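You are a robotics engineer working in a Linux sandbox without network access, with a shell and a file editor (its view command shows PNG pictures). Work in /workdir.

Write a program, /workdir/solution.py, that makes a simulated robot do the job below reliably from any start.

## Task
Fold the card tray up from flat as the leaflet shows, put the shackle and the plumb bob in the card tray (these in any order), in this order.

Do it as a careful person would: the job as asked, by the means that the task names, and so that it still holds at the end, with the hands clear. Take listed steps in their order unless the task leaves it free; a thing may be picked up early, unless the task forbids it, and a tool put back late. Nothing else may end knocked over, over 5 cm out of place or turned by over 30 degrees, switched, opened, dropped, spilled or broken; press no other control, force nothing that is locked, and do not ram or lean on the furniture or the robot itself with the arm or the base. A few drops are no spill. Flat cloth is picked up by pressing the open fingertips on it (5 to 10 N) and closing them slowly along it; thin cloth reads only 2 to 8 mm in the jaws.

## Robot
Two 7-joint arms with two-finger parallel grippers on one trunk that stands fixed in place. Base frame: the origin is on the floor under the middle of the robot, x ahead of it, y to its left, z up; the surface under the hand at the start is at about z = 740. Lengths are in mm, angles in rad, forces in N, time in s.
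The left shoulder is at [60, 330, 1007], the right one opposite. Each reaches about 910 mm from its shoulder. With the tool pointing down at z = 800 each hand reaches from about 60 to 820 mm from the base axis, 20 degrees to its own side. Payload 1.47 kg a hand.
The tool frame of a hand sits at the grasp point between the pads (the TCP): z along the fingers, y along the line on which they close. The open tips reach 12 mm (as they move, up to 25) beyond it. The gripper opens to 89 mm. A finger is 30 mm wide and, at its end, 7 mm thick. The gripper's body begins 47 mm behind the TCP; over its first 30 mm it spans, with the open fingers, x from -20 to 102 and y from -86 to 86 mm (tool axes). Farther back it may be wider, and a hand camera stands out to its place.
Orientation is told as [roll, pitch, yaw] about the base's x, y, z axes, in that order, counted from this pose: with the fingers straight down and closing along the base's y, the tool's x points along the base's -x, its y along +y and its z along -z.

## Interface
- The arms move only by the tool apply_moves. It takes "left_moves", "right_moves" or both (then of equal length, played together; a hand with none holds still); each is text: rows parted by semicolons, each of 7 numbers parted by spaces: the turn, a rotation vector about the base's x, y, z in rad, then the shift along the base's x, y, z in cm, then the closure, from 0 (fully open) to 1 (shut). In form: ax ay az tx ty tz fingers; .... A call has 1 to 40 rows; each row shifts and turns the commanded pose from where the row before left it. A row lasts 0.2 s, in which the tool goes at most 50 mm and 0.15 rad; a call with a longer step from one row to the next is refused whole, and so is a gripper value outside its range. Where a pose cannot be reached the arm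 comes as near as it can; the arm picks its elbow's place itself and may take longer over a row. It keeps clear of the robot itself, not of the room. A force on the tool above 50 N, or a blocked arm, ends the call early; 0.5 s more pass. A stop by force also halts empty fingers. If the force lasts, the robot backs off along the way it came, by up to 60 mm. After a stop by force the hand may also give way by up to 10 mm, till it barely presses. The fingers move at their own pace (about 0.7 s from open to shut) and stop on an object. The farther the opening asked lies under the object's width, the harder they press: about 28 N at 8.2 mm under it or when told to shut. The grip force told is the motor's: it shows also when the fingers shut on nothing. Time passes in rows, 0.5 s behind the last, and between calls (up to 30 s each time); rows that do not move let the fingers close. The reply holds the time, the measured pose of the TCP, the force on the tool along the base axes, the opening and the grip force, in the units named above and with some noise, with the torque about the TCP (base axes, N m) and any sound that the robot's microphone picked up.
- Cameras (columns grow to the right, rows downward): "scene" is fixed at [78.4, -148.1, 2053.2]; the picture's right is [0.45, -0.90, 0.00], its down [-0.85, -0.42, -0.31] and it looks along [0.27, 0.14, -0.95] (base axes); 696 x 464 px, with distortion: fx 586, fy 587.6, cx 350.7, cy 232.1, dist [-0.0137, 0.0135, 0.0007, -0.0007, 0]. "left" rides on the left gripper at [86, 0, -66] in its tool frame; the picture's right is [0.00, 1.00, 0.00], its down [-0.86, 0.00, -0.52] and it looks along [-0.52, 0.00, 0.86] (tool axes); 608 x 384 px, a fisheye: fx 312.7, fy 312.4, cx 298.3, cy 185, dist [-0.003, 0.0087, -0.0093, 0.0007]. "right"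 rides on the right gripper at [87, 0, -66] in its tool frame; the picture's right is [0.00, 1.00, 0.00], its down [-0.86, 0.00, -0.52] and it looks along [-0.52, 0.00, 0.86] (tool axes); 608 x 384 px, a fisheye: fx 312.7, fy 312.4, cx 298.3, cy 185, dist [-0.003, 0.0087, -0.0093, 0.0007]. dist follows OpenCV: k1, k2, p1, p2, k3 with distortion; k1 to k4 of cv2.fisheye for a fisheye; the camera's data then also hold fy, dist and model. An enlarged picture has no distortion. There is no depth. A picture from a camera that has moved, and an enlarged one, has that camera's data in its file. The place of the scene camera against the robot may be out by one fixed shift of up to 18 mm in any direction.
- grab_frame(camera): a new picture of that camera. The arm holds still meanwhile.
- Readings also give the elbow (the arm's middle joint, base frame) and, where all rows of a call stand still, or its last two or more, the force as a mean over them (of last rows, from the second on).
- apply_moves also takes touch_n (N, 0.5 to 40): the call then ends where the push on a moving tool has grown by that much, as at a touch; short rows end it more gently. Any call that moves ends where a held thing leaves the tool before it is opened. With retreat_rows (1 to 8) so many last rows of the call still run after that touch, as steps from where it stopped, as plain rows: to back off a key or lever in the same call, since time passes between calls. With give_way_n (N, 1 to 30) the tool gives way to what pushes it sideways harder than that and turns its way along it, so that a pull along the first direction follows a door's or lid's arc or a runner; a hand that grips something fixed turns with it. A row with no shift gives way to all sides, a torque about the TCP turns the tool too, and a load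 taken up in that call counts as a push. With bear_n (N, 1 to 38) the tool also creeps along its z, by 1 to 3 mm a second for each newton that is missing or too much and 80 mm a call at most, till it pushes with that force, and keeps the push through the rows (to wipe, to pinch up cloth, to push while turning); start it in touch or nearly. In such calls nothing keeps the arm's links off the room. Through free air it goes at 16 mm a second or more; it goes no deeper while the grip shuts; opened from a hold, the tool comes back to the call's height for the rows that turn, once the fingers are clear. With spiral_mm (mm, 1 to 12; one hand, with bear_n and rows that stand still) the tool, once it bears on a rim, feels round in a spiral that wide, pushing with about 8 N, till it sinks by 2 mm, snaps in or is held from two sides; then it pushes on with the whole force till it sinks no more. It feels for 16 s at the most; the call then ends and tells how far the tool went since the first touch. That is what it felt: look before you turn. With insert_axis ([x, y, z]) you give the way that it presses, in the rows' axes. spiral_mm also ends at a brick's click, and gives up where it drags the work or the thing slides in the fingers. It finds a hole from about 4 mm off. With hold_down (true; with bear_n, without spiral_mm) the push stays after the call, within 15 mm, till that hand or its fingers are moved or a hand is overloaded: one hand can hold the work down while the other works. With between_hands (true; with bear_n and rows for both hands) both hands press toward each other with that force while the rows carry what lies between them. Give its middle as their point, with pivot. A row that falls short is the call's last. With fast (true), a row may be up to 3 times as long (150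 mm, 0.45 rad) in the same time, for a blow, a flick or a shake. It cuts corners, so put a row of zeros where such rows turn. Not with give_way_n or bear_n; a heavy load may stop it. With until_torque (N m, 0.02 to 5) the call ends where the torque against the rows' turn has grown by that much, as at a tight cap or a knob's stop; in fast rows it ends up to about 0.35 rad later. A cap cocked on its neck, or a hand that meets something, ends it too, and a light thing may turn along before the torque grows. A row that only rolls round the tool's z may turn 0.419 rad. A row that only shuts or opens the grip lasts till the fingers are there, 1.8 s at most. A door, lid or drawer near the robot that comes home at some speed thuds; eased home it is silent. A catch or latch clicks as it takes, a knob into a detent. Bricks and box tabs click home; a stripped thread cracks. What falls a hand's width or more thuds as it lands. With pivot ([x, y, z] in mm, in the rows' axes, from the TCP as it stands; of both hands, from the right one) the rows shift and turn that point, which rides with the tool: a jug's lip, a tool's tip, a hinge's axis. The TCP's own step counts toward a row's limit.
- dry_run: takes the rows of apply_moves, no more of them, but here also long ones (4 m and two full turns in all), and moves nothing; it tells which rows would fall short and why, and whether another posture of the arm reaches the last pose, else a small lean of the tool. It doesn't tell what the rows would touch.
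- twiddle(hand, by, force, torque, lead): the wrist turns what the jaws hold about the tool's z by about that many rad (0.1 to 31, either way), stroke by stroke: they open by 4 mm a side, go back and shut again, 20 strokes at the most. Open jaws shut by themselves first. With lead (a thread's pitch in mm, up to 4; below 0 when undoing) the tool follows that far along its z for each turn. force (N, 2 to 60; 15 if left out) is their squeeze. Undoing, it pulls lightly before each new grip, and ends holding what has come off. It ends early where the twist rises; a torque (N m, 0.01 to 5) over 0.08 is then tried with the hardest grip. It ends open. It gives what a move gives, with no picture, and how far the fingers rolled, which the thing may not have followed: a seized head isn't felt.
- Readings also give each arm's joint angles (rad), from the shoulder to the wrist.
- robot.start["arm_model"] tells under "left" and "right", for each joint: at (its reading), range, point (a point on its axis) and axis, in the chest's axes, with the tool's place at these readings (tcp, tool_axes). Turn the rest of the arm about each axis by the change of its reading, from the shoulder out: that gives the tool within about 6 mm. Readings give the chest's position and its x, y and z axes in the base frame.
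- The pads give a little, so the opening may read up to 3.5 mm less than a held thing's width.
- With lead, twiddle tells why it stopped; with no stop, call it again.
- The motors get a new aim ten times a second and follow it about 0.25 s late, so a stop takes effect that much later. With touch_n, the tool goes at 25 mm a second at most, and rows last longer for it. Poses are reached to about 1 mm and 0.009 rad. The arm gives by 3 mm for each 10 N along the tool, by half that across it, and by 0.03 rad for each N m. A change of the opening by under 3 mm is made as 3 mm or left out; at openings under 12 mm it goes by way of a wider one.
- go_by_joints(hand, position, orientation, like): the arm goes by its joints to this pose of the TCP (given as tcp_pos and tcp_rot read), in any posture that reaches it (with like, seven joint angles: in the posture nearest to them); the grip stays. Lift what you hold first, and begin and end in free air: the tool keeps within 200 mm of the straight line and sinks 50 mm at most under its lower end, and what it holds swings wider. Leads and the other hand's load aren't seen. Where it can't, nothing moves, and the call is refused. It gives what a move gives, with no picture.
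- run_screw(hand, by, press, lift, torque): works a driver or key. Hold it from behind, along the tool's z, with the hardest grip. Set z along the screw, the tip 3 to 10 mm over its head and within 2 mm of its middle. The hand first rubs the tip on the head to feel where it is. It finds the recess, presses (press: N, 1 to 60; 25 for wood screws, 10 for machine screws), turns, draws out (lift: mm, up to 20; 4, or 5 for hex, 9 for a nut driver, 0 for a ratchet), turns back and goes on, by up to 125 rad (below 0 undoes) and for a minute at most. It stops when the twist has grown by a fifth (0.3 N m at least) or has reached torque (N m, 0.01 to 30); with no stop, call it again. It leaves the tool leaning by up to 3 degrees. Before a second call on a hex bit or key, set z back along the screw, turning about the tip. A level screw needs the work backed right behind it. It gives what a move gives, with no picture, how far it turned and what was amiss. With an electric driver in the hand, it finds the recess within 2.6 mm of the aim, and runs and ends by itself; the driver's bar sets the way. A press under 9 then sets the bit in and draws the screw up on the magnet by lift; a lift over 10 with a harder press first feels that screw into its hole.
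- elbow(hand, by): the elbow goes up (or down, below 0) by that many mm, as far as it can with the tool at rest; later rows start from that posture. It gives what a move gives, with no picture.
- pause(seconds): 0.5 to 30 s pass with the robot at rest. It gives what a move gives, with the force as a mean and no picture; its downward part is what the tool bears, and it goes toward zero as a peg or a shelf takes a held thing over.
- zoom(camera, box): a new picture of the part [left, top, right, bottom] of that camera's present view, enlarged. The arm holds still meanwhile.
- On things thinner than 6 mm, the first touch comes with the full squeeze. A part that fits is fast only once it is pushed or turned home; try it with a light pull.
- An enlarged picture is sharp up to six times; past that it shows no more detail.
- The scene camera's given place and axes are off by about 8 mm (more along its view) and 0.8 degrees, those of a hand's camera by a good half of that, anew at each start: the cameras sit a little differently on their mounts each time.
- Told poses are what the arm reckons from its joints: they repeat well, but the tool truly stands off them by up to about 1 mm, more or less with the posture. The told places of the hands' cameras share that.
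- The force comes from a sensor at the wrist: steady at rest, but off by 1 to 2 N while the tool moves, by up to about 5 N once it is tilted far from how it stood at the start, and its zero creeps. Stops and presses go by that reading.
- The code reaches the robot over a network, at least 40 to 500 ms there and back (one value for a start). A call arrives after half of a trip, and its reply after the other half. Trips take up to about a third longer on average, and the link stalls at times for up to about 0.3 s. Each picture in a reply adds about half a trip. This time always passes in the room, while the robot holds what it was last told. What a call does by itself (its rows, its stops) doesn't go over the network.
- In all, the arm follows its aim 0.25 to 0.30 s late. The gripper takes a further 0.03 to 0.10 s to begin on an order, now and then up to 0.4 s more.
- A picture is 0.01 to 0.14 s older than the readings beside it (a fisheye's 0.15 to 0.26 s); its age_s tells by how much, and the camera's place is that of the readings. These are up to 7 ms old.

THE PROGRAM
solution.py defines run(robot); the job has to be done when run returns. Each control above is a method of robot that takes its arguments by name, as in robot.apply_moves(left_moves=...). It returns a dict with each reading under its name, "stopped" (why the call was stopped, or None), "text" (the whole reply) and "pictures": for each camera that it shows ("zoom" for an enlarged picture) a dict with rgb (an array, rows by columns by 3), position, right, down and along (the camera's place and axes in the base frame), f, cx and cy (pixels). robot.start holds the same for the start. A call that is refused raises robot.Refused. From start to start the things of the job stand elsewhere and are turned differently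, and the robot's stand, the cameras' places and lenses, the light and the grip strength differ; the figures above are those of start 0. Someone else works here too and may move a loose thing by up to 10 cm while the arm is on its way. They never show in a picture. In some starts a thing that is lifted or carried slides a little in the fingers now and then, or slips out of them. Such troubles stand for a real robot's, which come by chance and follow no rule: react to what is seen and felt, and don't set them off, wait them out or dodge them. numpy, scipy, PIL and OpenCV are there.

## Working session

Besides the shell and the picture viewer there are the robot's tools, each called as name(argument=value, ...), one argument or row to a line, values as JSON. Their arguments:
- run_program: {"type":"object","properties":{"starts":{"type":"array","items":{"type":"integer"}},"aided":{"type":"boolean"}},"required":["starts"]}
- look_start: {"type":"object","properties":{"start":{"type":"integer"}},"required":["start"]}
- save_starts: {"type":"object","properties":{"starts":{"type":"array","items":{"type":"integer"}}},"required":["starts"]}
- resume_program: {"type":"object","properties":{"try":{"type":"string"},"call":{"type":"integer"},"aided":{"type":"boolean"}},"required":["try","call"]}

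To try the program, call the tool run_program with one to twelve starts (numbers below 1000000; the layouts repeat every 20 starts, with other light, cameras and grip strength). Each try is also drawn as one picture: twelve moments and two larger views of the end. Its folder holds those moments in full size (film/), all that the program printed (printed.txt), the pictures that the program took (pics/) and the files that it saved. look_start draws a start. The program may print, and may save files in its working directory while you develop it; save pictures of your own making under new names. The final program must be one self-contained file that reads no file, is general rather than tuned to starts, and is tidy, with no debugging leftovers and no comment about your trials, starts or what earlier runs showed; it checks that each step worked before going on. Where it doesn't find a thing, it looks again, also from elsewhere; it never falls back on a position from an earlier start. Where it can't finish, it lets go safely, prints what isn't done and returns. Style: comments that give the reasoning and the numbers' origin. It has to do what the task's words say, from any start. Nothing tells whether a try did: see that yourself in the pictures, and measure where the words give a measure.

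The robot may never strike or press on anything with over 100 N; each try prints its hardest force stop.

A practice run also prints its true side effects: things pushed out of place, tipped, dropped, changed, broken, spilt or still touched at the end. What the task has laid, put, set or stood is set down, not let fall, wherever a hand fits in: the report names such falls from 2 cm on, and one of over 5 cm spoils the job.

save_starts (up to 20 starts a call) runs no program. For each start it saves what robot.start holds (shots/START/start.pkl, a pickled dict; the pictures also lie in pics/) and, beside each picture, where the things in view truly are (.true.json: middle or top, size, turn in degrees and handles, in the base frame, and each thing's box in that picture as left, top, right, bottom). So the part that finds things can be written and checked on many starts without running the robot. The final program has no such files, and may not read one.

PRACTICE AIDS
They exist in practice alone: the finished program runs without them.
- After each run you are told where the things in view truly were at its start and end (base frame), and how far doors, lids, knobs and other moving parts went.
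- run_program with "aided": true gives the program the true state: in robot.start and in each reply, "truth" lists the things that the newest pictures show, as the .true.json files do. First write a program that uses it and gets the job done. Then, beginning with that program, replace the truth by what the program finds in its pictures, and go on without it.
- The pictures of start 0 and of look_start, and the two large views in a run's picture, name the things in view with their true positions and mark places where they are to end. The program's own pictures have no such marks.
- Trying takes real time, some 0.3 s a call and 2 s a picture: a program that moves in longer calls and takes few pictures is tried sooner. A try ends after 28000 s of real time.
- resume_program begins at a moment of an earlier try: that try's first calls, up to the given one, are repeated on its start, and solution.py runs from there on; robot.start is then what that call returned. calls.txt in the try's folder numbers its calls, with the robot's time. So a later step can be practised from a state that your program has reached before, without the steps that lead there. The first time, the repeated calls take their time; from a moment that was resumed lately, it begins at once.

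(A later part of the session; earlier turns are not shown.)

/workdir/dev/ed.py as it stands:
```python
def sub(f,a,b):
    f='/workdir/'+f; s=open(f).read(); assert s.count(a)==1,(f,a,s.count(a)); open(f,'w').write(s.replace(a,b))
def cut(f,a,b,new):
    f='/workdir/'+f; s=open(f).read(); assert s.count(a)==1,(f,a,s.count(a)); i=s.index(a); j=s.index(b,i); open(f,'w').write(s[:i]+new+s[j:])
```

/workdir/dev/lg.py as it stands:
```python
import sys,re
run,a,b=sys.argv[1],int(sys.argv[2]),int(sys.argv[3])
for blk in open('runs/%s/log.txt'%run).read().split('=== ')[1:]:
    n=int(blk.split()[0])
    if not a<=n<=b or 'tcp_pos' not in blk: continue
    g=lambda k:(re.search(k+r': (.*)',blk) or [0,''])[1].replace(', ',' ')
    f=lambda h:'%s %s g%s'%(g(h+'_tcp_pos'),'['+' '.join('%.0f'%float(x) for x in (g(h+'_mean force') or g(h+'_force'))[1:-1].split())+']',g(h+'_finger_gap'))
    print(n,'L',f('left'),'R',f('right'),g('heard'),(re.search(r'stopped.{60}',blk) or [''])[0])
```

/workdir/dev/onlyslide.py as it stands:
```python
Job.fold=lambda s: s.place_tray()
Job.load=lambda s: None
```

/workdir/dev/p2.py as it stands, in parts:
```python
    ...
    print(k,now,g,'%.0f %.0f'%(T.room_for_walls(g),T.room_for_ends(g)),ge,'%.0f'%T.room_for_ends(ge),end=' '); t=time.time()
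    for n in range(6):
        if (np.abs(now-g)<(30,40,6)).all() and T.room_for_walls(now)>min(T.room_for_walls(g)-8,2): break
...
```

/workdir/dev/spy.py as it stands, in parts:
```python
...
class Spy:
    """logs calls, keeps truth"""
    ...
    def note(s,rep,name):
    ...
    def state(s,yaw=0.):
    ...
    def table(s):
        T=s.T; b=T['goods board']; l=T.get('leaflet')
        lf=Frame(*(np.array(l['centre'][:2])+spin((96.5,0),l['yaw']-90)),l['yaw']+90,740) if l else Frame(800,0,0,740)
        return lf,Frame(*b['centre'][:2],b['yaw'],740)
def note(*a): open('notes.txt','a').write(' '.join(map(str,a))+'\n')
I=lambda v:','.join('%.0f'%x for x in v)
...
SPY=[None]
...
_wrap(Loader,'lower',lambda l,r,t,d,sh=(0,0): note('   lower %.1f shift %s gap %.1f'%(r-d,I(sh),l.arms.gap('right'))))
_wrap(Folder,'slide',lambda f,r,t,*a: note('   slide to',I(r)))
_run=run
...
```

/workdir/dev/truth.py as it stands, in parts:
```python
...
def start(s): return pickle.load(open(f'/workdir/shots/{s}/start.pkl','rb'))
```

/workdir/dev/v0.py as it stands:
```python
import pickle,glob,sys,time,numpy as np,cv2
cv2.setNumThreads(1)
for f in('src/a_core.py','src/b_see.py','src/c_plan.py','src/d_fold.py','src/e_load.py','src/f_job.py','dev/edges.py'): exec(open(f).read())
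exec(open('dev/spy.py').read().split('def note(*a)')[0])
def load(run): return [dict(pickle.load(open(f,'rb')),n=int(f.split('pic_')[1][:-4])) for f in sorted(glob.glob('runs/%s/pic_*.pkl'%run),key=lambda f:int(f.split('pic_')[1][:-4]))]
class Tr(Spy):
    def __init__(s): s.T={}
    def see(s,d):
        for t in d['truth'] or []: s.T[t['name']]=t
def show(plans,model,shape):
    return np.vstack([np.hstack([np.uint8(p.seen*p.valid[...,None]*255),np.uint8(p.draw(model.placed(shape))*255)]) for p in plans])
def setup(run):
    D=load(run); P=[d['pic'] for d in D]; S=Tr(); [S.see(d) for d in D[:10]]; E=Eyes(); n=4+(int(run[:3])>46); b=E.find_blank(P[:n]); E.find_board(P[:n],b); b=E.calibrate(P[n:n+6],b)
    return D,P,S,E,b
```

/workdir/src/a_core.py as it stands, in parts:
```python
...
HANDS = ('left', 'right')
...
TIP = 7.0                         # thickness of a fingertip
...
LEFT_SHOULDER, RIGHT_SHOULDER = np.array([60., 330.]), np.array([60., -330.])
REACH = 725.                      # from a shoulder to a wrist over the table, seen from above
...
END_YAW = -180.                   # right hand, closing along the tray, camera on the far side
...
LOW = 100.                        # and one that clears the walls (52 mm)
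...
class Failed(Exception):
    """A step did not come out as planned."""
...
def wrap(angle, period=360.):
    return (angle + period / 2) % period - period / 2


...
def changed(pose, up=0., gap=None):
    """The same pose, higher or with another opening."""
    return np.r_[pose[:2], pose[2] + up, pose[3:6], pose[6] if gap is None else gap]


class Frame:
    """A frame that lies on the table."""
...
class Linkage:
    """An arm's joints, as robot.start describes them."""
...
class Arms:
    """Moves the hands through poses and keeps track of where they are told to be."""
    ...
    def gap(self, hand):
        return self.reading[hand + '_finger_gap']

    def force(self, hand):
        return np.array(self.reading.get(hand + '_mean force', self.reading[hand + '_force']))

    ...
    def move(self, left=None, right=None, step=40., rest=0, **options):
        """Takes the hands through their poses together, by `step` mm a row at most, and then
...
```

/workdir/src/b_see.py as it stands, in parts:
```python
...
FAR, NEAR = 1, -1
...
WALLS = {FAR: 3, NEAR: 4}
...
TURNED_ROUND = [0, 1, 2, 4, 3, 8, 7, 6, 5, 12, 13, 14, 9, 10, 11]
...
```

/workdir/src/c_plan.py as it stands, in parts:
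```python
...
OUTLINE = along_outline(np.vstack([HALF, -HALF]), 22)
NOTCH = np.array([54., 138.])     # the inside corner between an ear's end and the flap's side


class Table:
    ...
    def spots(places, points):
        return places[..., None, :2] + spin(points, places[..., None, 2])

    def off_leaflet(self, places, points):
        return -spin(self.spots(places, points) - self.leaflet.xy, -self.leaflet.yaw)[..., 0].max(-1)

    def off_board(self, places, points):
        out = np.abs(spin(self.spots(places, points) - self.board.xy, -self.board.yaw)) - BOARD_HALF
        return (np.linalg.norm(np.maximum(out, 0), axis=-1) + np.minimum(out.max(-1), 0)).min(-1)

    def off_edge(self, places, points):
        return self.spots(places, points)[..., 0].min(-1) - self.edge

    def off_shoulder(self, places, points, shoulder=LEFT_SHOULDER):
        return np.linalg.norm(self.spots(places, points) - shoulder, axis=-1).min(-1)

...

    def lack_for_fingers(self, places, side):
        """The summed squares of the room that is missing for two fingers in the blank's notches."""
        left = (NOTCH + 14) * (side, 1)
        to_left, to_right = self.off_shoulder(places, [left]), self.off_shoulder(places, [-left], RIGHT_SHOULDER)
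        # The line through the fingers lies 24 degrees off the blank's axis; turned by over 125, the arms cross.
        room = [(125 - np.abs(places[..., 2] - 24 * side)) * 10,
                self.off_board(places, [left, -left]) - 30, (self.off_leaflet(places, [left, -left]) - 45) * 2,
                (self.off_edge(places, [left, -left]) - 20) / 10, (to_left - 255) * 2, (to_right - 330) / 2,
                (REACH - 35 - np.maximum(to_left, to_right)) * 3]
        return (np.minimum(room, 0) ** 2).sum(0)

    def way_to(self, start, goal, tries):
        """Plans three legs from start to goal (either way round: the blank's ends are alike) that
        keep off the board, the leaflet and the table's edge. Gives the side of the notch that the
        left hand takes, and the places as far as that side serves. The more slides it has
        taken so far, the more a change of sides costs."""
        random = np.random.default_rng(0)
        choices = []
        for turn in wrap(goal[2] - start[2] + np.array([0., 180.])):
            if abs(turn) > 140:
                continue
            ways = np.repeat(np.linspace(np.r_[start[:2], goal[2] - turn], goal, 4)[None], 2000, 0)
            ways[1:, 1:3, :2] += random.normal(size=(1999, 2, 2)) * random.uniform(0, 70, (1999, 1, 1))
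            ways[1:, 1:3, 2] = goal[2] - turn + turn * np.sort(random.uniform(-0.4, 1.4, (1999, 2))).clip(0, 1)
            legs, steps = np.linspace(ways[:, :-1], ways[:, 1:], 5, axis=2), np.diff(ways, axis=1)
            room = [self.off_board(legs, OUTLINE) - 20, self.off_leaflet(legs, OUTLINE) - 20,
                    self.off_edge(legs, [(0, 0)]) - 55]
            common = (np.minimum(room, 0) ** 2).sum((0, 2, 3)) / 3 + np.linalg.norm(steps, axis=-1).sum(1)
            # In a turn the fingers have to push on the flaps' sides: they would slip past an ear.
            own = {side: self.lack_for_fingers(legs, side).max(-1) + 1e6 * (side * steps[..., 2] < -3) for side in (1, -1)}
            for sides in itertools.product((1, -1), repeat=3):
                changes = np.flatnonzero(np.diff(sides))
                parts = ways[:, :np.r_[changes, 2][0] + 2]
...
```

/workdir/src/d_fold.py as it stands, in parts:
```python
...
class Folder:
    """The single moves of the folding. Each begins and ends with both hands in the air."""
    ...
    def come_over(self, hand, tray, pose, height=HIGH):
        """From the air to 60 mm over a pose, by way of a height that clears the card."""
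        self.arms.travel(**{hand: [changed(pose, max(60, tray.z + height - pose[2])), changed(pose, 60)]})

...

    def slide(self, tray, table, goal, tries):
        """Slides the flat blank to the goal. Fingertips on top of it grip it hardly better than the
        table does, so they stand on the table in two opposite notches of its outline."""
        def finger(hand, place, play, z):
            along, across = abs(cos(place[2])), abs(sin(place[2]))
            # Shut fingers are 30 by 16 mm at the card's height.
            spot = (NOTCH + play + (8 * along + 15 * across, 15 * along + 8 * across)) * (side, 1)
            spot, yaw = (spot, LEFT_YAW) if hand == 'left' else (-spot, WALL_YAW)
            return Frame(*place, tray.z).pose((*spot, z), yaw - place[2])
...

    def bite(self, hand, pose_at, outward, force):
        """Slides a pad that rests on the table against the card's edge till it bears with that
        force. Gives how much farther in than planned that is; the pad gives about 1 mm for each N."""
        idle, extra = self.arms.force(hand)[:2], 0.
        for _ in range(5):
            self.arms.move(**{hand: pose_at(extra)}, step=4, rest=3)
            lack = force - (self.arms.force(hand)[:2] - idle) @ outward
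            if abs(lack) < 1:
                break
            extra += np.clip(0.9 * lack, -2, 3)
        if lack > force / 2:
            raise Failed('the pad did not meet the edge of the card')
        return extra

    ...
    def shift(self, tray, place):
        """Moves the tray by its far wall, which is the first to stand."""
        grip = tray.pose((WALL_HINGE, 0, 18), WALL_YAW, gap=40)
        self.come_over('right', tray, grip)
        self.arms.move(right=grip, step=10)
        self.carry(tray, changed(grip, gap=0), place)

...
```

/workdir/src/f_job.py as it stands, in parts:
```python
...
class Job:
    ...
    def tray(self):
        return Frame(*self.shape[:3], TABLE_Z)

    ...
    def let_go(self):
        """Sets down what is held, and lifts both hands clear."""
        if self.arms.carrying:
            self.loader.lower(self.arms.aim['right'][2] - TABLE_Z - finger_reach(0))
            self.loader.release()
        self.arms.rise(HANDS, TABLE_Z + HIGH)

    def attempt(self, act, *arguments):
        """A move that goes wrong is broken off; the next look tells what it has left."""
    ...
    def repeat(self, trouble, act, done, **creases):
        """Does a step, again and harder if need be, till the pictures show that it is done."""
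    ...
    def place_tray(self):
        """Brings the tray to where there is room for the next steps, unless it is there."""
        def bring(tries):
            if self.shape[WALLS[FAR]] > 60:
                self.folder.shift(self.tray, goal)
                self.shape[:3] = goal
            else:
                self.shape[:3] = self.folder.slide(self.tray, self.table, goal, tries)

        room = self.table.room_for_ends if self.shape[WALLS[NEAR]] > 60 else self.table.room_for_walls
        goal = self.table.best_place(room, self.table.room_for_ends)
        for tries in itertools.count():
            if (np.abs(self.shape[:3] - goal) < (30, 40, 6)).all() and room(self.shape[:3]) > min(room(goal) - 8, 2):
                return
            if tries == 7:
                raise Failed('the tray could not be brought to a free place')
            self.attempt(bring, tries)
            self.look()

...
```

```bash
cd /workdir; cat > /tmp/e.py <<'E'
exec(open('dev/ed.py').read())
f='src/c_plan.py'
s=open(f).read(); i=s.index('    def lack_for_fingers')
open(f,'w').write(s[:i]+'''    def lack_for_fingers(self, places, side):
        """The summed squares of the room that is missing for two fingers in the blank's notches."""
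        left = (NOTCH + SHUT_HALF) * (side, 1)
        to_left, to_right = self.off_shoulder(places, [left]), self.off_shoulder(places, [-left], RIGHT_SHOULDER)
        ahead, aside = np.moveaxis(self.spots(places, [left])[..., 0, :] - LEFT_SHOULDER, -1, 0)
        room = [self.off_board(places, [left, -left]) - 30,
                (self.off_leaflet(places, [left, -left]) - 45) * 2,
                (self.off_edge(places, [left, -left]) - 5) * 3,       # past the edge the card sags under a finger
                (to_left - 265) * 2, (to_right - 330) / 2, (REACH - 35 - np.maximum(to_left, to_right)) * 3,
                (places[..., 2] + 80 - np.degrees(np.arctan2(aside, ahead))) * 10,    # the left wrist's range
                (125 - np.abs(places[..., 2] - 24 * side)) * 10]      # the arms would cross
        return (np.minimum(room, 0) ** 2).sum(0)

    def way_to(self, start, goal):
        """Plans three legs from start to goal (either way round: the blank's ends are alike) that
        keep off the board, the leaflet and the table's edge. Gives the side of the notch that the
        left hand takes, and the places."""
        random = np.random.default_rng(0)
        choices = []
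        for turn in wrap(goal[2] - start[2] + np.array([0., 180.])):
            ways = np.repeat(np.linspace(np.r_[start[:2], goal[2] - turn], goal, 4)[None], 2000, 0)
            ways[1:, 1:3, :2] += random.normal(size=(1999, 2, 2)) * random.uniform(0, 70, (1999, 1, 1))
            ways[1:, 1:3, 2] = goal[2] - turn + turn * np.sort(random.uniform(-0.4, 1.4, (1999, 2))).clip(0, 1)
            legs = np.linspace(ways[:, :-1], ways[:, 1:], 5, axis=2)
            room = [self.off_board(legs, OUTLINE) - 20, self.off_leaflet(legs, OUTLINE) - 20,
                    self.off_edge(legs, [(0, 0)]) - 55]
            common = (np.minimum(room, 0) ** 2).sum((0, 2, 3)) / 3 + np.linalg.norm(np.diff(ways, axis=1), axis=-1).sum(1)
            for side in (1, -1):
                cost = common + self.lack_for_fingers(legs, side).max(-1).sum(-1)
                choices.append((cost.min(), side, ways[cost.argmin()]))
        return min(choices, key=lambda choice: choice[0])[1:]
''')
sub(f,'''flap's side
''','''flap's side
SHUT_HALF = np.array([8., 15.])   # shut fingers are 16 by 30 mm at the card's height
''')
s=open('dev/p2.py').read(); i=s.index('    for n in range(6)')
open('dev/p2.py','w').write(s[:i]+'''    s,w=T.way_to(now,g); L=np.linspace(w[:-1],w[1:],9).reshape(-1,3)
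    print('|',s,w[0,2].round(),'lack %.0f'%T.lack_for_fingers(L,s).max(),'board %.0f lf %.0f'%(T.off_board(L,OUTLINE).min(),T.off_leaflet(L,OUTLINE).min()),'L %.0f R %.0f'%(T.off_shoulder(L,[(NOTCH+SHUT_HALF)*(s,1)]).min(),T.off_shoulder(L,[-(NOTCH+SHUT_HALF)*(s,1)],RIGHT_SHOULDER).max()),'fe %.0f fl %.0f'%(T.off_edge(L,[(62*s,153),(-62*s,-153)]).min(),T.off_leaflet(L,[(62*s,153),(-62*s,-153)]).min()))
''')
E
python /tmp/e.py; python dev/p2.py
```

```text
0 [467. 109. -45.] [435. 155.   4.] 37 11 [435. 155.   4.] 11 | 1 -45.0 lack 0 board 34 lf 160 L 427 R 461 fe 28 fl 181
1 [533. 151.  59.] [440. 165.   4.] 14 12 [440. 165.   4.] 12 | 1 59.0 lack 0 board 44 lf 75 L 377 R 670 fe 51 fl 168
2 [471.  99. -10.] [440. 150.   4.] 83 24 [440. 150.   4.] 24 | 1 -10.0 lack 0 board 62 lf 210 L 432 R 461 fe 144 fl 241
3 [572.  41. -20.] [490. 125.   4.] 13 10 [470. 140.   4.] 12 | 1 -20.0 lack 0 board 59 lf 94 L 484 R 482 fe 50 fl 117
4 [434. 123.   4.] [380. 155.   4.] 12 12 [390. 155.   0.] 13 | 1 4.0 lack 0 board -4 lf 28 L 372 R 438 fe 90 fl 69
5 [394. 151.  86.] [440. 165.   4.] 36 11 [440. 165.   4.] 11 | 1 -94.0 lack 0 board 45 lf 43 L 431 R 584 fe 19 fl 74
6 [354. -24. -19.] [395. 175.   0.] 24 10 [395. 175.   0.] 10 | -1 -19.0 lack 0 board 39 lf 92 L 273 R 531 fe 145 fl 119
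7 [437. 122.  83.] [440. 150.   4.] 65 24 [440. 150.   4.] 24 | 1 83.0 lack 0 board 99 lf 163 L 265 R 640 fe 6 fl 219
8 [447. 186.  19.] [440. 150.   4.] 53 24 [440. 150.   4.] 24 | 1 19.0 lack 0 board 65 lf 221 L 396 R 516 fe 99 fl 309
9 [429. 146.  25.] [440. 165.   4.] 36 11 [440. 165.   4.] 11 | 1 25.0 lack 0 board 36 lf 232 L 361 R 489 fe 159 fl 309
10 [529. 156.   3.] [440. 150.   4.] 45 24 [440. 150.   4.] 24 | 1 3.0 lack 0 board 57 lf 162 L 432 R 530 fe 114 fl 217
11 [329. 248. -25.] [330. 165.   8.] 10 -40 [310. 210.  -4.] 10 | 1 -25.0 lack 0 board 60 lf 43 L 310 R 489 fe 20 fl 105
12 [402. 146.  41.] [380. 195.   4.] 9 11 [395. 195.   0.] 10 | 1 41.0 lack 0 board 19 lf 35 L 290 R 509 fe 141 fl 107
13 [466. 168.  17.] [440. 155.   4.] 40 10 [435. 155.   4.] 11 | 1 17.0 lack 0 board 52 lf 204 L 421 R 514 fe 119 fl 309
14 [424.  98. -29.] [420. 175.   4.] 39 9 [420. 180.   4.] 12 | 1 -29.0 lack 0 board 17 lf 233 L 411 R 465 fe 26 fl 248
15 [419. 111. -16.] [440. 165.   4.] 42 12 [440. 165.   4.] 12 | 1 -16.0 lack 0 board 3 lf 232 L 431 R 473 fe 32 fl 259
16 [415. 184. -50.] [410. 205.   4.] 10 -24 [360. 220.   0.] 9 | -1 -50.0 lack 0 board 19 lf 15 L 278 R 575 fe 146 fl 86
17 [453.  83. -43.] [440. 150.   4.] 32 22 [440. 150.   4.] 22 | 1 -43.0 lack 0 board 20 lf 178 L 432 R 461 fe 53 fl 197
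18 [467. 138.  -2.] [440. 150.   4.] 52 24 [440. 150.   4.] 24 | 1 -2.0 lack 0 board 50 lf 226 L 432 R 465 fe 89 fl 266
19 [474. 128. -27.] [440. 150.   4.] 40 24 [440. 150.   4.] 24 | 1 -27.0 lack 0 board 43 lf 185 L 432 R 461 fe 124 fl 201
```

```bash
cd /workdir; cat > /tmp/e.py <<'E'
exec(open('dev/ed.py').read())
f='src/d_fold.py'
cut(f,'''    def slide(self''','''    def bite(self''','''    def slide(self, tray, side, way):
        """Slides the flat blank through the places of a way. Fingertips on top of it grip it hardly
        better than the table does, so they stand on the table in two opposite notches of its outline.
        They turn with it, square in the notches, so that no corner of the card gets past them."""
        def finger(hand, place, play, z):
            sign = 1 if hand == 'left' else -1
            return Frame(*place, tray.z).pose((*(NOTCH + SHUT_HALF + play) * (side, 1) * sign, z), 90 * sign)

        arms, floor = self.arms, {}
        for hand in HANDS[::-1]:
            self.come_over(hand, tray, finger(hand, way[0], 7, 0), LOW)
        arms.move(*[finger(hand, way[0], 7, 8) for hand in HANDS], step=25, rest=1)
        for hand in HANDS:
            pose = finger(hand, way[0], 7, 0)
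            touched = arms.move(**{hand: changed(pose, -4)}, step=3, touch_n=3)
            # A finger that finds no table is past its edge, and must not catch on that.
            floor[hand] = arms.aim[hand][2] - pose[2] if touched else 0.
            if floor[hand] > 1.5:
                raise Failed('a finger came down on the blank')
            arms.move(**{hand: changed(pose, floor[hand])})
        places = [way[0]] + [place for a, b in zip(way, way[1:]) for place in np.linspace(a, b, 9)[1:]]
        arms.move(*[finger(hand, way[0], 1.2, floor[hand]) for hand in HANDS], step=3)
        arms.move(*[[finger(hand, place, 1.2, floor[hand]) for place in places] for hand in HANDS], step=10, rest=1)
        arms.move(*[finger(hand, way[-1], 5, floor[hand]) for hand in HANDS], step=4)
        self.let_go(tray, LOW)

''')
f='src/f_job.py'
cut(f,'''        def bring(tries):''','''        room = self''','''        def bring():
            if self.shape[WALLS[FAR]] > 60:
                self.folder.shift(self.tray, goal)
                self.shape[:3] = goal
            else:
                side, way = self.table.way_to(self.shape[:3], goal)
                self.folder.slide(self.tray, side, way)
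                if abs(way[0, 2] - self.shape[2]) > 90:
                    self.shape = self.shape[TURNED_ROUND]
                self.shape[:3] = goal

''')
sub(f,'self.attempt(bring, tries)','self.attempt(bring)')
sub(f,'if tries == 7:','if tries == 5:')
sub('dev/spy.py',"note('   slide to',I(r))","note('   slide',a[1],I(a[2][0]),I(a[2][-1]))")
E
python /tmp/e.py; ./mkd dev/onlyslide.py
```

```text
(no output)
```

run_program(
  starts=[121,125,127,136,126,132],
  aided=true,
)

```text
start 121: the program ran to its end; ended at 108 s after 63 calls; force stops 0; side effects: none; picture: runs/053_start121/film.png
truly, at the start (base frame, mm): card tray middle [533.0, 151.0, 741.0], turned 149.0 degrees; shackle middle [468.0, -138.0, 759.0], turned 2.0 degrees; card tray inside top [531.0, 148.0, 743.0], turned 149.0 degrees; plumb bob middle [472.0, -247.0, 761.0], turned 82.0 degrees; card tray right outer wall middle [436.0, 209.0, 741.0], turned to 0.0 degrees (shut 90.0, open 0.0); card tray right back ear middle [398.0, 139.0, 741.0], turned to -0.0 degrees (shut 90.0, open 0.0); card tray right wall top middle [413.0, 223.0, 741.0], turned to -0.0 degrees (shut 90.0, open 0.0); card tray right inner wall middle [390.0, 237.0, 741.0], turned to -0.0 degrees (shut 90.0, open 0.0); card tray back wall middle [492.0, 82.0, 741.0], turned to -0.0 degrees (shut 90.0, open 0.0); card tray right front ear middle [480.0, 275.0, 741.0], turned to -0.0 degrees (shut 90.0, open 0.0); card tray front wall middle [574.0, 221.0, 741.0], turned to -0.0 degrees (shut 90.0, open 0.0); goods board middle [470.0, -192.0, 744.0], turned 2.0 degrees; card tray left back ear middle [586.0, 27.0, 741.0], turned to 0.0 degrees (shut 90.0, open 0.0); card tray left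 outer wall middle [630.0, 94.0, 741.0], turned to 0.0 degrees (shut 90.0, open 0.0); card tray left front ear middle [668.0, 163.0, 741.0], turned to -0.0 degrees (shut 90.0, open 0.0); card tray left wall top middle [653.0, 80.0, 741.0], turned to -0.0 degrees (shut 90.0, open 0.0)
truly, at the end (base frame, mm): card tray middle [447.0, 161.0, 742.0], turned 96.0 degrees; shackle middle [468.0, -138.0, 759.0], turned 2.0 degrees; card tray inside top [443.0, 160.0, 743.0], turned 96.0 degrees; plumb bob middle [472.0, -247.0, 761.0], turned 82.0 degrees; card tray left outer wall middle [458.0, 49.0, 742.0], turned to 0.1 degrees (shut 90.0, open 0.0); card tray left wall top middle [461.0, 21.0, 742.0], turned to -0.0 degrees (shut 90.0, open 0.0); card tray left front ear middle [537.0, 60.0, 742.0], turned to 0.1 degrees (shut 90.0, open 0.0); card tray left inner wall middle [463.0, -5.0, 742.0], turned to -0.0 degrees (shut 90.0, open 0.0); card tray left back ear middle [379.0, 44.0, 742.0], turned to 0.1 degrees (shut 90.0, open 0.0); card tray front wall middle [527.0, 169.0, 742.0], turned to -0.0 degrees (shut 90.0, open 0.0); card tray back wall middle [366.0, 153.0, 742.0], turned to -0.0 degrees (shut 90.0, open 0.0); card tray right inner wall middle [430.0, 326.0, 742.0], turned to 0.0 degrees (shut 90.0, open 0.0); card tray right wall top middle [433.0, 300.0, 742.0], turned to 0.0 degrees (shut 90.0, open 0.0); card tray right outer wall middle [435.0, 273.0, 742.0], turned to -0.0 degrees (shut 90.0, open 0.0); card tray right front ear middle [515.0, 277.0, 742.0], turned to 0.1 degrees (shut 90.0, open 0.0); card tray right back ear middle [357.0, 262.0, 742.0], turned to 0.0 degrees (shut 90.0, open 0.0)
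truly, parts that move: card tray right outer wall turns from 90 (shut) to 0 (open) degrees: 0 at the start, 0 to 0 on the way, -0 at the end; card tray right back ear turns from 90 (shut) to 0 (open) degrees: -0 at the start, -0 to -0 on the way, 0 at the end; card tray right wall top turns from 90 (shut) to 0 (open) degrees: -0 at the start, -0 to -0 on the way, 0 at the end; card tray right inner wall turns from 90 (shut) to 0 (open) degrees: -0 at the start, -0 to -0 on the way, 0 at the end; card tray back wall turns from 90 (shut) to 0 (open) degrees: -0 at the start, -0 to -0 on the way, -0 at the end; card tray right front ear turns from 90 (shut) to 0 (open) degrees: -0 at the start, -0 to 0.1 on the way, 0.1 at the end; card tray front wall turns from 90 (shut) to 0 (open) degrees: -0 at the start, -0 to -0 on the way, -0 at the end; card tray left back ear turns from 90 (shut) to 0 (open) degrees: 0 at the start, 0 to 0.2 on the way, 0.1 at the end

start 125: the program ran to its end; ended at 115 s after 63 calls; force stops 0; side effects: none; picture: runs/053_start125/film.png
truly, at the start (base frame, mm): card tray middle [393.0, 151.0, 741.0], turned 176.0 degrees; shackle middle [430.0, -142.0, 759.0], turned -87.0 degrees; card tray inside top [393.0, 147.0, 743.0], turned 176.0 degrees; plumb bob middle [321.0, -148.0, 761.0], turned -7.0 degrees; goods board middle [376.0, -145.0, 744.0], turned -87.0 degrees; card tray front wall middle [399.0, 232.0, 741.0], turned to -0.0 degrees (shut 90.0, open 0.0); card tray left front ear middle [508.0, 223.0, 741.0], turned to -0.0 degrees (shut 90.0, open 0.0); card tray left outer wall middle [506.0, 143.0, 741.0], turned to 0.0 degrees (shut 90.0, open 0.0); card tray left wall top middle [533.0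, 141.0, 741.0], turned to -0.0 degrees (shut 90.0, open 0.0); card tray back wall middle [388.0, 71.0, 741.0], turned to -0.0 degrees (shut 90.0, open 0.0); card tray right front ear middle [290.0, 238.0, 741.0], turned to -0.0 degrees (shut 90.0, open 0.0); card tray right outer wall middle [281.0, 159.0, 741.0], turned to -0.0 degrees (shut 90.0, open 0.0); card tray left back ear middle [497.0, 65.0, 741.0], turned to 0.0 degrees (shut 90.0, open 0.0); card tray left inner wall middle [560.0, 140.0, 741.0], turned to -0.0 degrees (shut 90.0, open 0.0); card tray right wall top middle [254.0, 161.0, 741.0], turned to -0.0 degrees (shut 90.0, open 0.0); card tray right back ear middle [279.0, 80.0, 741.0], turned to -0.0 degrees (shut 90.0, open 0.0)
truly, at the end (base frame, mm): card tray middle [430.0, 166.0, 742.0], turned -87.0 degrees; shackle middle [430.0, -142.0, 759.0], turned -87.0 degrees; card tray inside top [434.0, 166.0, 743.0], turned -87.0 degrees; plumb bob middle [321.0, -148.0, 761.0], turned -7.0 degrees; card tray right outer wall middle [436.0, 54.0, 742.0], turned to -0.0 degrees (shut 90.0, open 0.0); card tray right wall top middle [438.0, 26.0, 741.0], turned to 0.0 degrees (shut 90.0, open 0.0); card tray right back ear middle [515.0, 61.0, 742.0], turned to 0.0 degrees (shut 90.0, open 0.0); card tray right inner wall middle [439.0, -1.0, 742.0], turned to 0.0 degrees (shut 90.0, open 0.0); card tray right front ear middle [357.0, 52.0, 742.0], turned to -0.0 degrees (shut 90.0, open 0.0); card tray back wall middle [511.0, 170.0, 742.0], turned to -0.0 degrees (shut 90.0, open 0.0); card tray front wall middle [350.0, 162.0, 742.0], turned to 0.0 degrees (shut 90.0, open 0.0); card tray left inner wall middle [422.0, 332.0, 742.0], turned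 to 0.0 degrees (shut 90.0, open 0.0); card tray left wall top middle [423.0, 306.0, 741.0], turned to 0.0 degrees (shut 90.0, open 0.0); card tray left outer wall middle [425.0, 278.0, 742.0], turned to -0.0 degrees (shut 90.0, open 0.0); card tray left back ear middle [504.0, 279.0, 742.0], turned to 0.0 degrees (shut 90.0, open 0.0); card tray left front ear middle [346.0, 271.0, 742.0], turned to 0.0 degrees (shut 90.0, open 0.0)
truly, parts that move: card tray front wall turns from 90 (shut) to 0 (open) degrees: -0 at the start, -0 to -0 on the way, 0 at the end; card tray left front ear turns from 90 (shut) to 0 (open) degrees: -0 at the start, -0 to -0 on the way, 0 at the end; card tray left outer wall turns from 90 (shut) to 0 (open) degrees: 0 at the start, 0 to 0 on the way, -0 at the end; card tray left wall top turns from 90 (shut) to 0 (open) degrees: -0 at the start, -0 to -0 on the way, 0 at the end; card tray back wall turns from 90 (shut) to 0 (open) degrees: -0 at the start, -0 to -0 on the way, -0 at the end; card tray right front ear turns from 90 (shut) to 0 (open) degrees: -0 at the start, -0 to -0 on the way, -0 at the end; card tray right outer wall turns from 90 (shut) to 0 (open) degrees: -0 at the start, -0 to -0 on the way, -0 at the end; card tray left back ear turns from 90 (shut) to 0 (open) degrees: 0 at the start, 0 to 0 on the way, 0 at the end

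start 127: the program ran to its end; ended at 118 s after 63 calls; force stops 0; side effects: none; picture: runs/053_start127/film.png
truly, at the start (base frame, mm): card tray middle [437.0, 122.0, 741.0], turned 173.0 degrees; shackle middle [511.0, -230.0, 759.0], turned -51.0 degrees; card tray inside top [436.0, 118.0, 743.0], turned 173.0 degrees; plumb bob middle [427.0, -299.0, 761.0], turned 29.0 degrees; card tray front wall middle [447.0, 202.0, 741.0], turned to -0.0 degrees (shut 90.0, open 0.0); goods board middle [469.0, -264.0, 744.0], turned -51.0 degrees; card tray back wall middle [426.0, 42.0, 741.0], turned to -0.0 degrees (shut 90.0, open 0.0); card tray right outer wall middle [325.0, 136.0, 741.0], turned to -0.0 degrees (shut 90.0, open 0.0); card tray left outer wall middle [548.0, 108.0, 741.0], turned to 0.0 degrees (shut 90.0, open 0.0); card tray right front ear middle [338.0, 214.0, 741.0], turned to -0.0 degrees (shut 90.0, open 0.0); card tray left front ear middle [555.0, 187.0, 741.0], turned to -0.0 degrees (shut 90.0, open 0.0); card tray right wall top middle [298.0, 140.0, 741.0], turned to -0.0 degrees (shut 90.0, open 0.0); card tray left wall top middle [575.0, 104.0, 741.0], turned to -0.0 degrees (shut 90.0, open 0.0); card tray right back ear middle [318.0, 57.0, 741.0], turned to -0.0 degrees (shut 90.0, open 0.0); card tray left back ear middle [535.0, 29.0, 741.0], turned to 0.0 degrees (shut 90.0, open 0.0); card tray right inner wall middle [271.0, 143.0, 741.0], turned to -0.0 degrees (shut 90.0, open 0.0)
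truly, at the end (base frame, mm): card tray middle [436.0, 150.0, 742.0], turned 95.0 degrees; shackle middle [511.0, -230.0, 759.0], turned -51.0 degrees; card tray inside top [432.0, 150.0, 743.0], turned 95.0 degrees; plumb bob middle [427.0, -299.0, 761.0], turned 29.0 degrees; card tray left outer wall middle [446.0, 38.0, 742.0], turned to 0.0 degrees (shut 90.0, open 0.0); card tray left wall top middle [449.0, 11.0, 742.0], turned to 0.0 degrees (shut 90.0, open 0.0); card tray left front ear middle [525.0, 49.0, 742.0], turned to 0.0 degrees (shut 90.0, open 0.0); card tray left inner wall middle [451.0, -16.0, 742.0], turned to 0.0 degrees (shut 90.0, open 0.0); card tray left back ear middle [367.0, 34.0, 742.0], turned to 0.0 degrees (shut 90.0, open 0.0); card tray front wall middle [516.0, 158.0, 741.0], turned to 0.0 degrees (shut 90.0, open 0.0); card tray back wall middle [356.0, 143.0, 741.0], turned to -0.0 degrees (shut 90.0, open 0.0); card tray right inner wall middle [421.0, 316.0, 742.0], turned to 0.0 degrees (shut 90.0, open 0.0); card tray right wall top middle [423.0, 290.0, 742.0], turned to 0.0 degrees (shut 90.0, open 0.0); card tray right back ear middle [347.0, 252.0, 742.0], turned to 0.0 degrees (shut 90.0, open 0.0); card tray right outer wall middle [426.0, 262.0, 742.0], turned to 0.0 degrees (shut 90.0, open 0.0); card tray right front ear middle [505.0, 267.0, 741.0], turned to -0.0 degrees (shut 90.0, open 0.0)
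truly, parts that move: card tray front wall turns from 90 (shut) to 0 (open) degrees: -0 at the start, -0 to -0 on the way, 0 at the end; card tray back wall turns from 90 (shut) to 0 (open) degrees: -0 at the start, -0 to -0 on the way, -0 at the end; card tray right outer wall turns from 90 (shut) to 0 (open) degrees: -0 at the start, -0 to -0 on the way, 0 at the end; card tray left outer wall turns from 90 (shut) to 0 (open) degrees: 0 at the start, 0 to 0 on the way, 0 at the end; card tray right front ear turns from 90 (shut) to 0 (open) degrees: -0 at the start, -0 to -0 on the way, -0 at the end; card tray left front ear turns from 90 (shut) to 0 (open) degrees: -0 at the start, -0 to -0 on the way, 0 at the end; card tray right wall top turns from 90 (shut) to 0 (open) degrees: -0 at the start, -0 to -0 on the way, 0 at the end; card tray left wall top turns from 90 (shut) to 0 (open) degrees: -0 at the start, -0 to -0 on the way, 0 at the end

start 136: the program ran to its end; ended at 104 s after 62 calls; force stops 0; side effects: none; picture: runs/053_start136/film.png
truly, at the start (base frame, mm): card tray middle [415.0, 184.0, 741.0], turned 40.0 degrees; shackle middle [430.0, -184.0, 759.0], turned -155.0 degrees; card tray inside top [413.0, 187.0, 743.0], turned 40.0 degrees; plumb bob middle [384.0, -85.0, 761.0], turned -75.0 degrees; goods board middle [407.0, -135.0, 744.0], turned -155.0 degrees; card tray right outer wall middle [501.0, 257.0, 741.0], turned to 0.0 degrees (shut 90.0, open 0.0); card tray right back ear middle [448.0, 315.0, 741.0], turned to -0.0 degrees (shut 90.0, open 0.0); card tray right wall top middle [522.0, 274.0, 741.0], turned to -0.0 degrees (shut 90.0, open 0.0); card tray right inner wall middle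 [543.0, 292.0, 741.0], turned to -0.0 degrees (shut 90.0, open 0.0); card tray back wall middle [363.0, 246.0, 741.0], turned to -0.0 degrees (shut 90.0, open 0.0); card tray right front ear middle [550.0, 194.0, 741.0], turned to -0.0 degrees (shut 90.0, open 0.0); card tray front wall middle [467.0, 123.0, 741.0], turned to -0.0 degrees (shut 90.0, open 0.0); leaflet middle [676.0, 98.0, 873.0], turned -101.0 degrees; card tray left outer wall middle [329.0, 112.0, 741.0], turned to 0.0 degrees (shut 90.0, open 0.0); card tray left back ear middle [281.0, 174.0, 741.0], turned to 0.0 degrees (shut 90.0, open 0.0); card tray left front ear middle [383.0, 53.0, 741.0], turned to -0.0 degrees (shut 90.0, open 0.0)
truly, at the end (base frame, mm): card tray middle [420.0, 211.0, 742.0], turned 92.0 degrees; shackle middle [430.0, -184.0, 759.0], turned -155.0 degrees; card tray inside top [416.0, 210.0, 743.0], turned 92.0 degrees; plumb bob middle [384.0, -85.0, 761.0], turned -75.0 degrees; card tray left outer wall middle [425.0, 98.0, 742.0], turned to -0.0 degrees (shut 90.0, open 0.0); card tray left wall top middle [426.0, 71.0, 742.0], turned to 0.0 degrees (shut 90.0, open 0.0); card tray left front ear middle [504.0, 104.0, 742.0], turned to 0.0 degrees (shut 90.0, open 0.0); card tray left inner wall middle [427.0, 44.0, 742.0], turned to 0.0 degrees (shut 90.0, open 0.0); card tray left back ear middle [345.0, 98.0, 742.0], turned to 0.0 degrees (shut 90.0, open 0.0); card tray front wall middle [501.0, 214.0, 742.0], turned to 0.0 degrees (shut 90.0, open 0.0); card tray back wall middle [339.0, 207.0, 742.0], turned to -0.0 degrees (shut 90.0, open 0.0); leaflet middle [676.0, 98.0, 873.0], turned -101.0 degrees; card tray right inner wall middle [413.0,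 377.0, 742.0], turned to 0.0 degrees (shut 90.0, open 0.0); card tray right wall top middle [414.0, 350.0, 742.0], turned to 0.0 degrees (shut 90.0, open 0.0); card tray right back ear middle [336.0, 317.0, 742.0], turned to 0.1 degrees (shut 90.0, open 0.0); card tray right outer wall middle [415.0, 323.0, 742.0], turned to -0.0 degrees (shut 90.0, open 0.0)
truly, parts that move: card tray right outer wall turns from 90 (shut) to 0 (open) degrees: 0 at the start, 0 to 0 on the way, -0 at the end; card tray right back ear turns from 90 (shut) to 0 (open) degrees: -0 at the start, -0 to 0.1 on the way, 0.1 at the end; card tray right wall top turns from 90 (shut) to 0 (open) degrees: -0 at the start, -0 to -0 on the way, 0 at the end; card tray right inner wall turns from 90 (shut) to 0 (open) degrees: -0 at the start, -0 to -0 on the way, 0 at the end; card tray back wall turns from 90 (shut) to 0 (open) degrees: -0 at the start, -0 to -0 on the way, -0 at the end; card tray right front ear turns from 90 (shut) to 0 (open) degrees: -0 at the start, -0 to -0 on the way, 0 at the end; card tray front wall turns from 90 (shut) to 0 (open) degrees: -0 at the start, -0 to -0 on the way, 0 at the end; card tray left outer wall turns from 90 (shut) to 0 (open) degrees: 0 at the start, 0 to 0 on the way, -0 at the end

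start 126: the program ran to its end; ended at 97 s after 62 calls; force stops 0; side effects: none; picture: runs/053_start126/film.png
truly, at the start (base frame, mm): card tray middle [354.0, -25.0, 741.0], turned -109.0 degrees; shackle middle [364.0, -342.0, 759.0], turned 132.0 degrees; card tray inside top [358.0, -26.0, 743.0], turned -109.0 degrees; plumb bob middle [444.0, -269.0, 761.0], turned -148.0 degrees; goods board middle [404.0, -306.0, 744.0], turned 132.0 degrees; card tray back wall middle [431.0, -50.0, 741.0], turned to -0.0 degrees (shut 90.0, open 0.0); card tray left back ear middle [464.0, 54.0, 741.0], turned to 0.0 degrees (shut 90.0, open 0.0); leaflet middle [691.0, 62.0, 873.0], turned -105.0 degrees; card tray left outer wall middle [390.0, 82.0, 741.0], turned to 0.0 degrees (shut 90.0, open 0.0); card tray left wall top middle [399.0, 108.0, 741.0], turned to -0.0 degrees (shut 90.0, open 0.0); card tray left inner wall middle [407.0, 133.0, 741.0], turned to -0.0 degrees (shut 90.0, open 0.0); card tray right back ear middle [395.0, -154.0, 741.0], turned to -0.0 degrees (shut 90.0, open 0.0); card tray front wall middle [278.0, 1.0, 741.0], turned to -0.0 degrees (shut 90.0, open 0.0); card tray left front ear middle [314.0, 104.0, 741.0], turned to -0.0 degrees (shut 90.0, open 0.0); card tray right outer wall middle [318.0, -131.0, 741.0], turned to 0.0 degrees (shut 90.0, open 0.0); card tray right inner wall middle [301.0, -183.0, 741.0], turned to -0.0 degrees (shut 90.0, open 0.0)
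truly, at the end (base frame, mm): card tray middle [394.0, 177.0, 742.0], turned -89.0 degrees; shackle middle [364.0, -342.0, 759.0], turned 132.0 degrees; card tray inside top [398.0, 177.0, 743.0], turned -89.0 degrees; plumb bob middle [444.0, -269.0, 761.0], turned -148.0 degrees; card tray right outer wall middle [396.0, 64.0, 741.0], turned to 0.0 degrees (shut 90.0, open 0.0); card tray right back ear middle [475.0, 68.0, 742.0], turned to 0.0 degrees (shut 90.0, open 0.0); card tray right wall top middle [396.0, 37.0, 741.0], turned to 0.0 degrees (shut 90.0, open 0.0); card tray right inner wall middle [396.0, 10.0, 742.0], turned to 0.0 degrees (shut 90.0, open 0.0); card tray back wall middle [475.0, 178.0, 742.0], turned to -0.0 degrees (shut 90.0, open 0.0); card tray right front ear middle [316.0, 66.0, 742.0], turned to 0.0 degrees (shut 90.0, open 0.0); card tray left outer wall middle [392.0, 289.0, 742.0], turned to -0.0 degrees (shut 90.0, open 0.0); card tray left front ear middle [313.0, 285.0, 742.0], turned to 0.0 degrees (shut 90.0, open 0.0); card tray left wall top middle [392.0, 317.0, 742.0], turned to -0.0 degrees (shut 90.0, open 0.0); card tray left inner wall middle [392.0, 343.0, 742.0], turned to 0.1 degrees (shut 90.0, open 0.0); card tray front wall middle [313.0, 176.0, 742.0], turned to 0.0 degrees (shut 90.0, open 0.0); card tray left back ear middle [472.0, 287.0, 742.0], turned to 0.0 degrees (shut 90.0, open 0.0)
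truly, parts that move: card tray back wall turns from 90 (shut) to 0 (open) degrees: -0 at the start, -0 to -0 on the way, -0 at the end; card tray left back ear turns from 90 (shut) to 0 (open) degrees: 0 at the start, 0 to 0 on the way, 0 at the end; card tray left outer wall turns from 90 (shut) to 0 (open) degrees: 0 at the start, 0 to 0 on the way, -0 at the end; card tray left wall top turns from 90 (shut) to 0 (open) degrees: -0 at the start, -0 to -0 on the way, -0 at the end; card tray left inner wall turns from 90 (shut) to 0 (open) degrees: -0 at the start, -0 to 0.1 on the way, 0.1 at the end; card tray right back ear turns from 90 (shut) to 0 (open) degrees: -0 at the start, -0 to -0 on the way, 0 at the end; card tray front wall turns from 90 (shut) to 0 (open) degrees: -0 at the start, -0 to -0 on the way, 0 at the end; card tray left front ear turns from 90 (shut) to 0 (open) degrees: -0 at the start, -0 to -0 on the way, 0 at the end

start 132: the program ran to its end; ended at 102 s after 62 calls; force stops 0; side effects: none; picture: runs/053_start132/film.png
truly, at the start (base frame, mm): card tray middle [402.0, 146.0, 741.0], turned -49.0 degrees; shackle middle [398.0, -118.0, 759.0], turned 21.0 degrees; card tray inside top [405.0, 149.0, 743.0], turned -49.0 degrees; plumb bob middle [438.0, -220.0, 761.0], turned 101.0 degrees; card tray left back ear middle [390.0, 281.0, 741.0], turned to 0.0 degrees (shut 90.0, open 0.0); card tray back wall middle [463.0, 199.0, 741.0], turned to -0.0 degrees (shut 90.0, open 0.0); card tray left outer wall middle [328.0, 231.0, 741.0], turned to 0.0 degrees (shut 90.0, open 0.0); goods board middle [418.0, -168.0, 744.0], turned 21.0 degrees; card tray left wall top middle [310.0, 252.0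, 741.0], turned to -0.0 degrees (shut 90.0, open 0.0); card tray left inner wall middle [293.0, 272.0, 741.0], turned to -0.0 degrees (shut 90.0, open 0.0); card tray left front ear middle [270.0, 177.0, 741.0], turned to -0.0 degrees (shut 90.0, open 0.0); card tray front wall middle [341.0, 93.0, 741.0], turned to -0.0 degrees (shut 90.0, open 0.0); leaflet middle [663.0, 238.0, 873.0], turned -78.0 degrees; card tray right front ear middle [413.0, 12.0, 741.0], turned to -0.0 degrees (shut 90.0, open 0.0); card tray right back ear middle [533.0, 115.0, 741.0], turned to -0.0 degrees (shut 90.0, open 0.0); card tray right outer wall middle [475.0, 61.0, 741.0], turned to 0.0 degrees (shut 90.0, open 0.0)
truly, at the end (base frame, mm): card tray middle [379.0, 195.0, 742.0], turned -85.0 degrees; shackle middle [398.0, -118.0, 759.0], turned 21.0 degrees; card tray inside top [383.0, 195.0, 743.0], turned -85.0 degrees; plumb bob middle [438.0, -220.0, 761.0], turned 101.0 degrees; card tray right outer wall middle [389.0, 83.0, 742.0], turned to -0.0 degrees (shut 90.0, open 0.0); card tray right wall top middle [392.0, 56.0, 742.0], turned to 0.0 degrees (shut 90.0, open 0.0); card tray right back ear middle [468.0, 94.0, 742.0], turned to 0.0 degrees (shut 90.0, open 0.0); card tray right inner wall middle [394.0, 29.0, 742.0], turned to 0.0 degrees (shut 90.0, open 0.0); card tray right front ear middle [310.0, 78.0, 742.0], turned to -0.0 degrees (shut 90.0, open 0.0); card tray back wall middle [459.0, 203.0, 741.0], turned to -0.0 degrees (shut 90.0, open 0.0); card tray front wall middle [298.0, 187.0, 742.0], turned to -0.0 degrees (shut 90.0, open 0.0); card tray left inner wall middle [363.0, 361.0, 742.0], turned to 0.0 degrees (shut 90.0, open 0.0); card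 tray left wall top middle [365.0, 334.0, 742.0], turned to 0.0 degrees (shut 90.0, open 0.0); card tray left outer wall middle [368.0, 307.0, 742.0], turned to -0.0 degrees (shut 90.0, open 0.0); card tray left back ear middle [447.0, 311.0, 742.0], turned to 0.2 degrees (shut 90.0, open 0.0); card tray left front ear middle [289.0, 296.0, 742.0], turned to 0.0 degrees (shut 90.0, open 0.0)
truly, parts that move: card tray left back ear turns from 90 (shut) to 0 (open) degrees: 0 at the start, 0 to 0.2 on the way, 0.2 at the end; card tray back wall turns from 90 (shut) to 0 (open) degrees: -0 at the start, -0 to -0 on the way, -0 at the end; card tray left outer wall turns from 90 (shut) to 0 (open) degrees: 0 at the start, 0 to 0 on the way, -0 at the end; card tray left wall top turns from 90 (shut) to 0 (open) degrees: -0 at the start, -0 to -0 on the way, 0 at the end; card tray left inner wall turns from 90 (shut) to 0 (open) degrees: -0 at the start, -0 to -0 on the way, 0 at the end; card tray left front ear turns from 90 (shut) to 0 (open) degrees: -0 at the start, -0 to -0 on the way, 0 at the end; card tray front wall turns from 90 (shut) to 0 (open) degrees: -0 at the start, -0 to -0 on the way, -0 at the end; card tray right front ear turns from 90 (shut) to 0 (open) degrees: -0 at the start, -0 to -0 on the way, -0 at the end
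```

```bash
cd /workdir; for r in runs/053_*; do echo $r; grep -v "^survey\|^end" $r/notes.txt | sed 's/W[-0-9,]* E[-0-9,]* F[-0-9,]*//g' | cut -c1-120; done
```

```text
runs/053_start121
43 look @532,152,59  | err [-1.4  1.3  0.1]  elb-338
   slide 1 532,152,59 440,160,4
63 look @445,161,6  | err [-1.8  0.1 -0.1]  
runs/053_start125
43 look @393,152,86  | err [-0.5  1.  -0. ]  elb-352
   slide 1 393,152,-94 430,170,4
63 look @430,166,3  | err [-0.2  0.5  0.1]  
runs/053_start126
43 look @353,-24,-18  | err [-1.   1.4  0.5]  
   slide -1 353,-24,-18 395,180,0
62 look @393,177,1  | err [-1.2  0.   0.3]  J4<3.0
runs/053_start127
43 look @436,121,83  | err [-0.8 -0.8 -0.2]  elb-452
   slide 1 436,121,83 440,150,4
63 look @436,150,5  | err [ 0.1 -0.4  0.1]  J4<3.0
runs/053_start132
43 look @402,146,41  | err [0.1 0.2 0.1]  elb-347
   slide 1 402,146,41 380,195,4
62 look @379,195,6  | err [-0.  -0.2  0.3]  
runs/053_start136
43 look @416,186,-50  | err [1.4 1.7 0.1]  elb-365
   slide -1 416,186,-50 415,210,4
62 look @421,212,2  | err [0.6 0.8 0.1]  J4<2.9
```

```bash
cd /workdir; python dev/lg.py 052_start123 353 420 | cut -c1-120 | awk 'NR<=12 || /stopped/ || (NR>=22 && NR<=30)'; awk '/^=== 359 /,/^=== 360 /' runs/052_start123/log.txt | grep "left_"
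```

```text
353 L [470.1 188.8 832.8] [0 1 -0] g43.9 R [504.5 40.5 934.2] [0 -0 -0] g88.8  
354 L [470.1 189.3 773.0] [0 1 0] g43.9 R [504.5 40.3 934.2] [0 -0 -0] g88.8  
355 L [471.0 189.3 768.5] [-3 2 9] g45.6 R [504.3 40.4 934.3] [0 -0 -0] g88.8  
356 L [471.3 189.2 768.1] [-7 2 28] g46.3 R [504.2 40.0 934.4] [0 -0 -0] g88.8  
357 L [470.1 189.1 768.1] [-4 1 28] g46.1 R [504.3 39.9 934.4] [0 -0 -0] g88.8  
358 L [469.7 189.3 768.2] [-4 -0 29] g46.1 R [504.3 39.9 934.4] [0 -0 -0] g88.8  
359 L [469.4 189.3 768.2] [-2 -1 28] g46.3 R [504.3 39.9 934.3] [0 -0 -0] g88.8  
360 L [469.3 189.3 768.1] [-2 -1 27] g46.3 R [484.9 -36.7 870.3] [1 -1 0] g0.0  
361 L [469.3 189.3 768.1] [-2 -1 27] g46.3 R [484.3 -25.3 799.2] [1 -1 0] g0.0  
362 L [470.0 190.5 769.4] [-0 2 3] g43.7 R [481.4 48.4 818.5] [2 -3 1] g0.0  stopped in row 19 (left hand): the force on
363 L [470.1 190.3 769.3] [-0 2 4] g43.7 R [481.6 47.5 817.8] [1 -2 2] g0.0  
364 L [469.1 189.6 888.5] [-0 1 0] g43.2 R [481.5 48.1 888.7] [0 -1 0] g0.0  
377 L [360.5 439.9 970.2] [0 1 -0] g0.0 R [502.6 84.3 934.2] [0 -0 -0] g88.8  
379 L [360.6 439.9 970.2] [0 1 -0] g0.0 R [526.3 186.2 842.3] [0 -0 -1] g40.1  
380 L [360.6 439.9 970.2] [0 0 -0] g0.0 R [526.1 188.1 783.2] [0 -1 0] g40.1  
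381 L [360.6 439.9 970.2] [-0 1 -0] g0.0 R [525.8 187.8 782.7] [0 -1 0] g2.9  
382 L [360.6 439.9 970.2] [-0 0 -0] g0.0 R [526.3 187.9 792.7] [0 -0 -0] g2.9  
383 L [360.6 439.9 970.1] [-0 1 -0] g0.0 R [526.5 144.7 793.1] [0 -0 -0] g2.9  
384 L [360.6 439.9 970.2] [0 1 -0] g0.0 R [526.8 144.6 782.6] [0 -1 1] g2.9  
385 L [360.6 439.9 970.2] [-0 1 -0] g0.0 R [526.6 144.5 782.4] [0 -1 0] g34.1  
386 L [360.6 439.9 970.2] [0 1 -0] g0.0 R [525.9 145.0 840.3] [0 -1 -0] g34.1  
402 L [470.0 189.3 769.0] [1 2 3] g43.2 R [477.5 49.1 817.7] [0 -2 2] g0.0  stopped in row 20 (left hand): the force on 
left_tcp_pos: [469.4, 189.3, 768.2]
left_tcp_rot: [0.018, -0.208, -1.505]
left_force: [-1.7, -1.1, 27.4]
left_mean force: [-1.83, -1.1, 27.5]
left_ft_torque: [0.09, 0.29, 0.12]
left_finger_gap: 46.3
left_grip_force: 8.5
left_joint angles: [0.065, 0.236, 0.223, 2.452, 0.365, 0.394, 1.587]
left_elbow: [177.2, 311.0, 1280.1]
```

```bash
cd /workdir; cat > dev/r1.py <<'E'
Linkage.__init__=lambda *a:None
def run(robot):
    S=SPY[0]=Spy(robot); A=Arms(S); F=Folder(A)
    A.aim['right'][3]=wrap(A.aim['right'][3]+180)-180; A.aim['right'][6]=0
    tray=Frame(473.2,139.6,4,740)
    def finger(y, z, lean): return tray.pose((0, -y, z), END_YAW, (0, -lean), side=(0, 1), back=TIP)
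    def rep(tag):
        st=S.state(4); print(tag,st[:3],'E',I(st[5:7]),'F',I(st[9:12]),'f',I(A.force('right')),'L',I(A.force('left')),A.gap('left'),A.reading['left_tcp_pos'])
    wipe = ((120, 40, 24), (100, 44, 24), (92, 52, 24), (88, 57, 24), (84, 57, 22), (81, 55, 18),(79, 52, 14), (77, 50, 10), (76, 47, 6), (76, 45, 4))
    try:
        A.move(right=[finger(*at) for at in wipe[:3]],step=6); rep('a')
        for at in wipe[3:]:
            A.move(right=finger(*at),step=6); rep(at)
    except Failed as e: print(e)
    rep('end')
E
./mkd dev/r1.py
```

```text
(no output)
```

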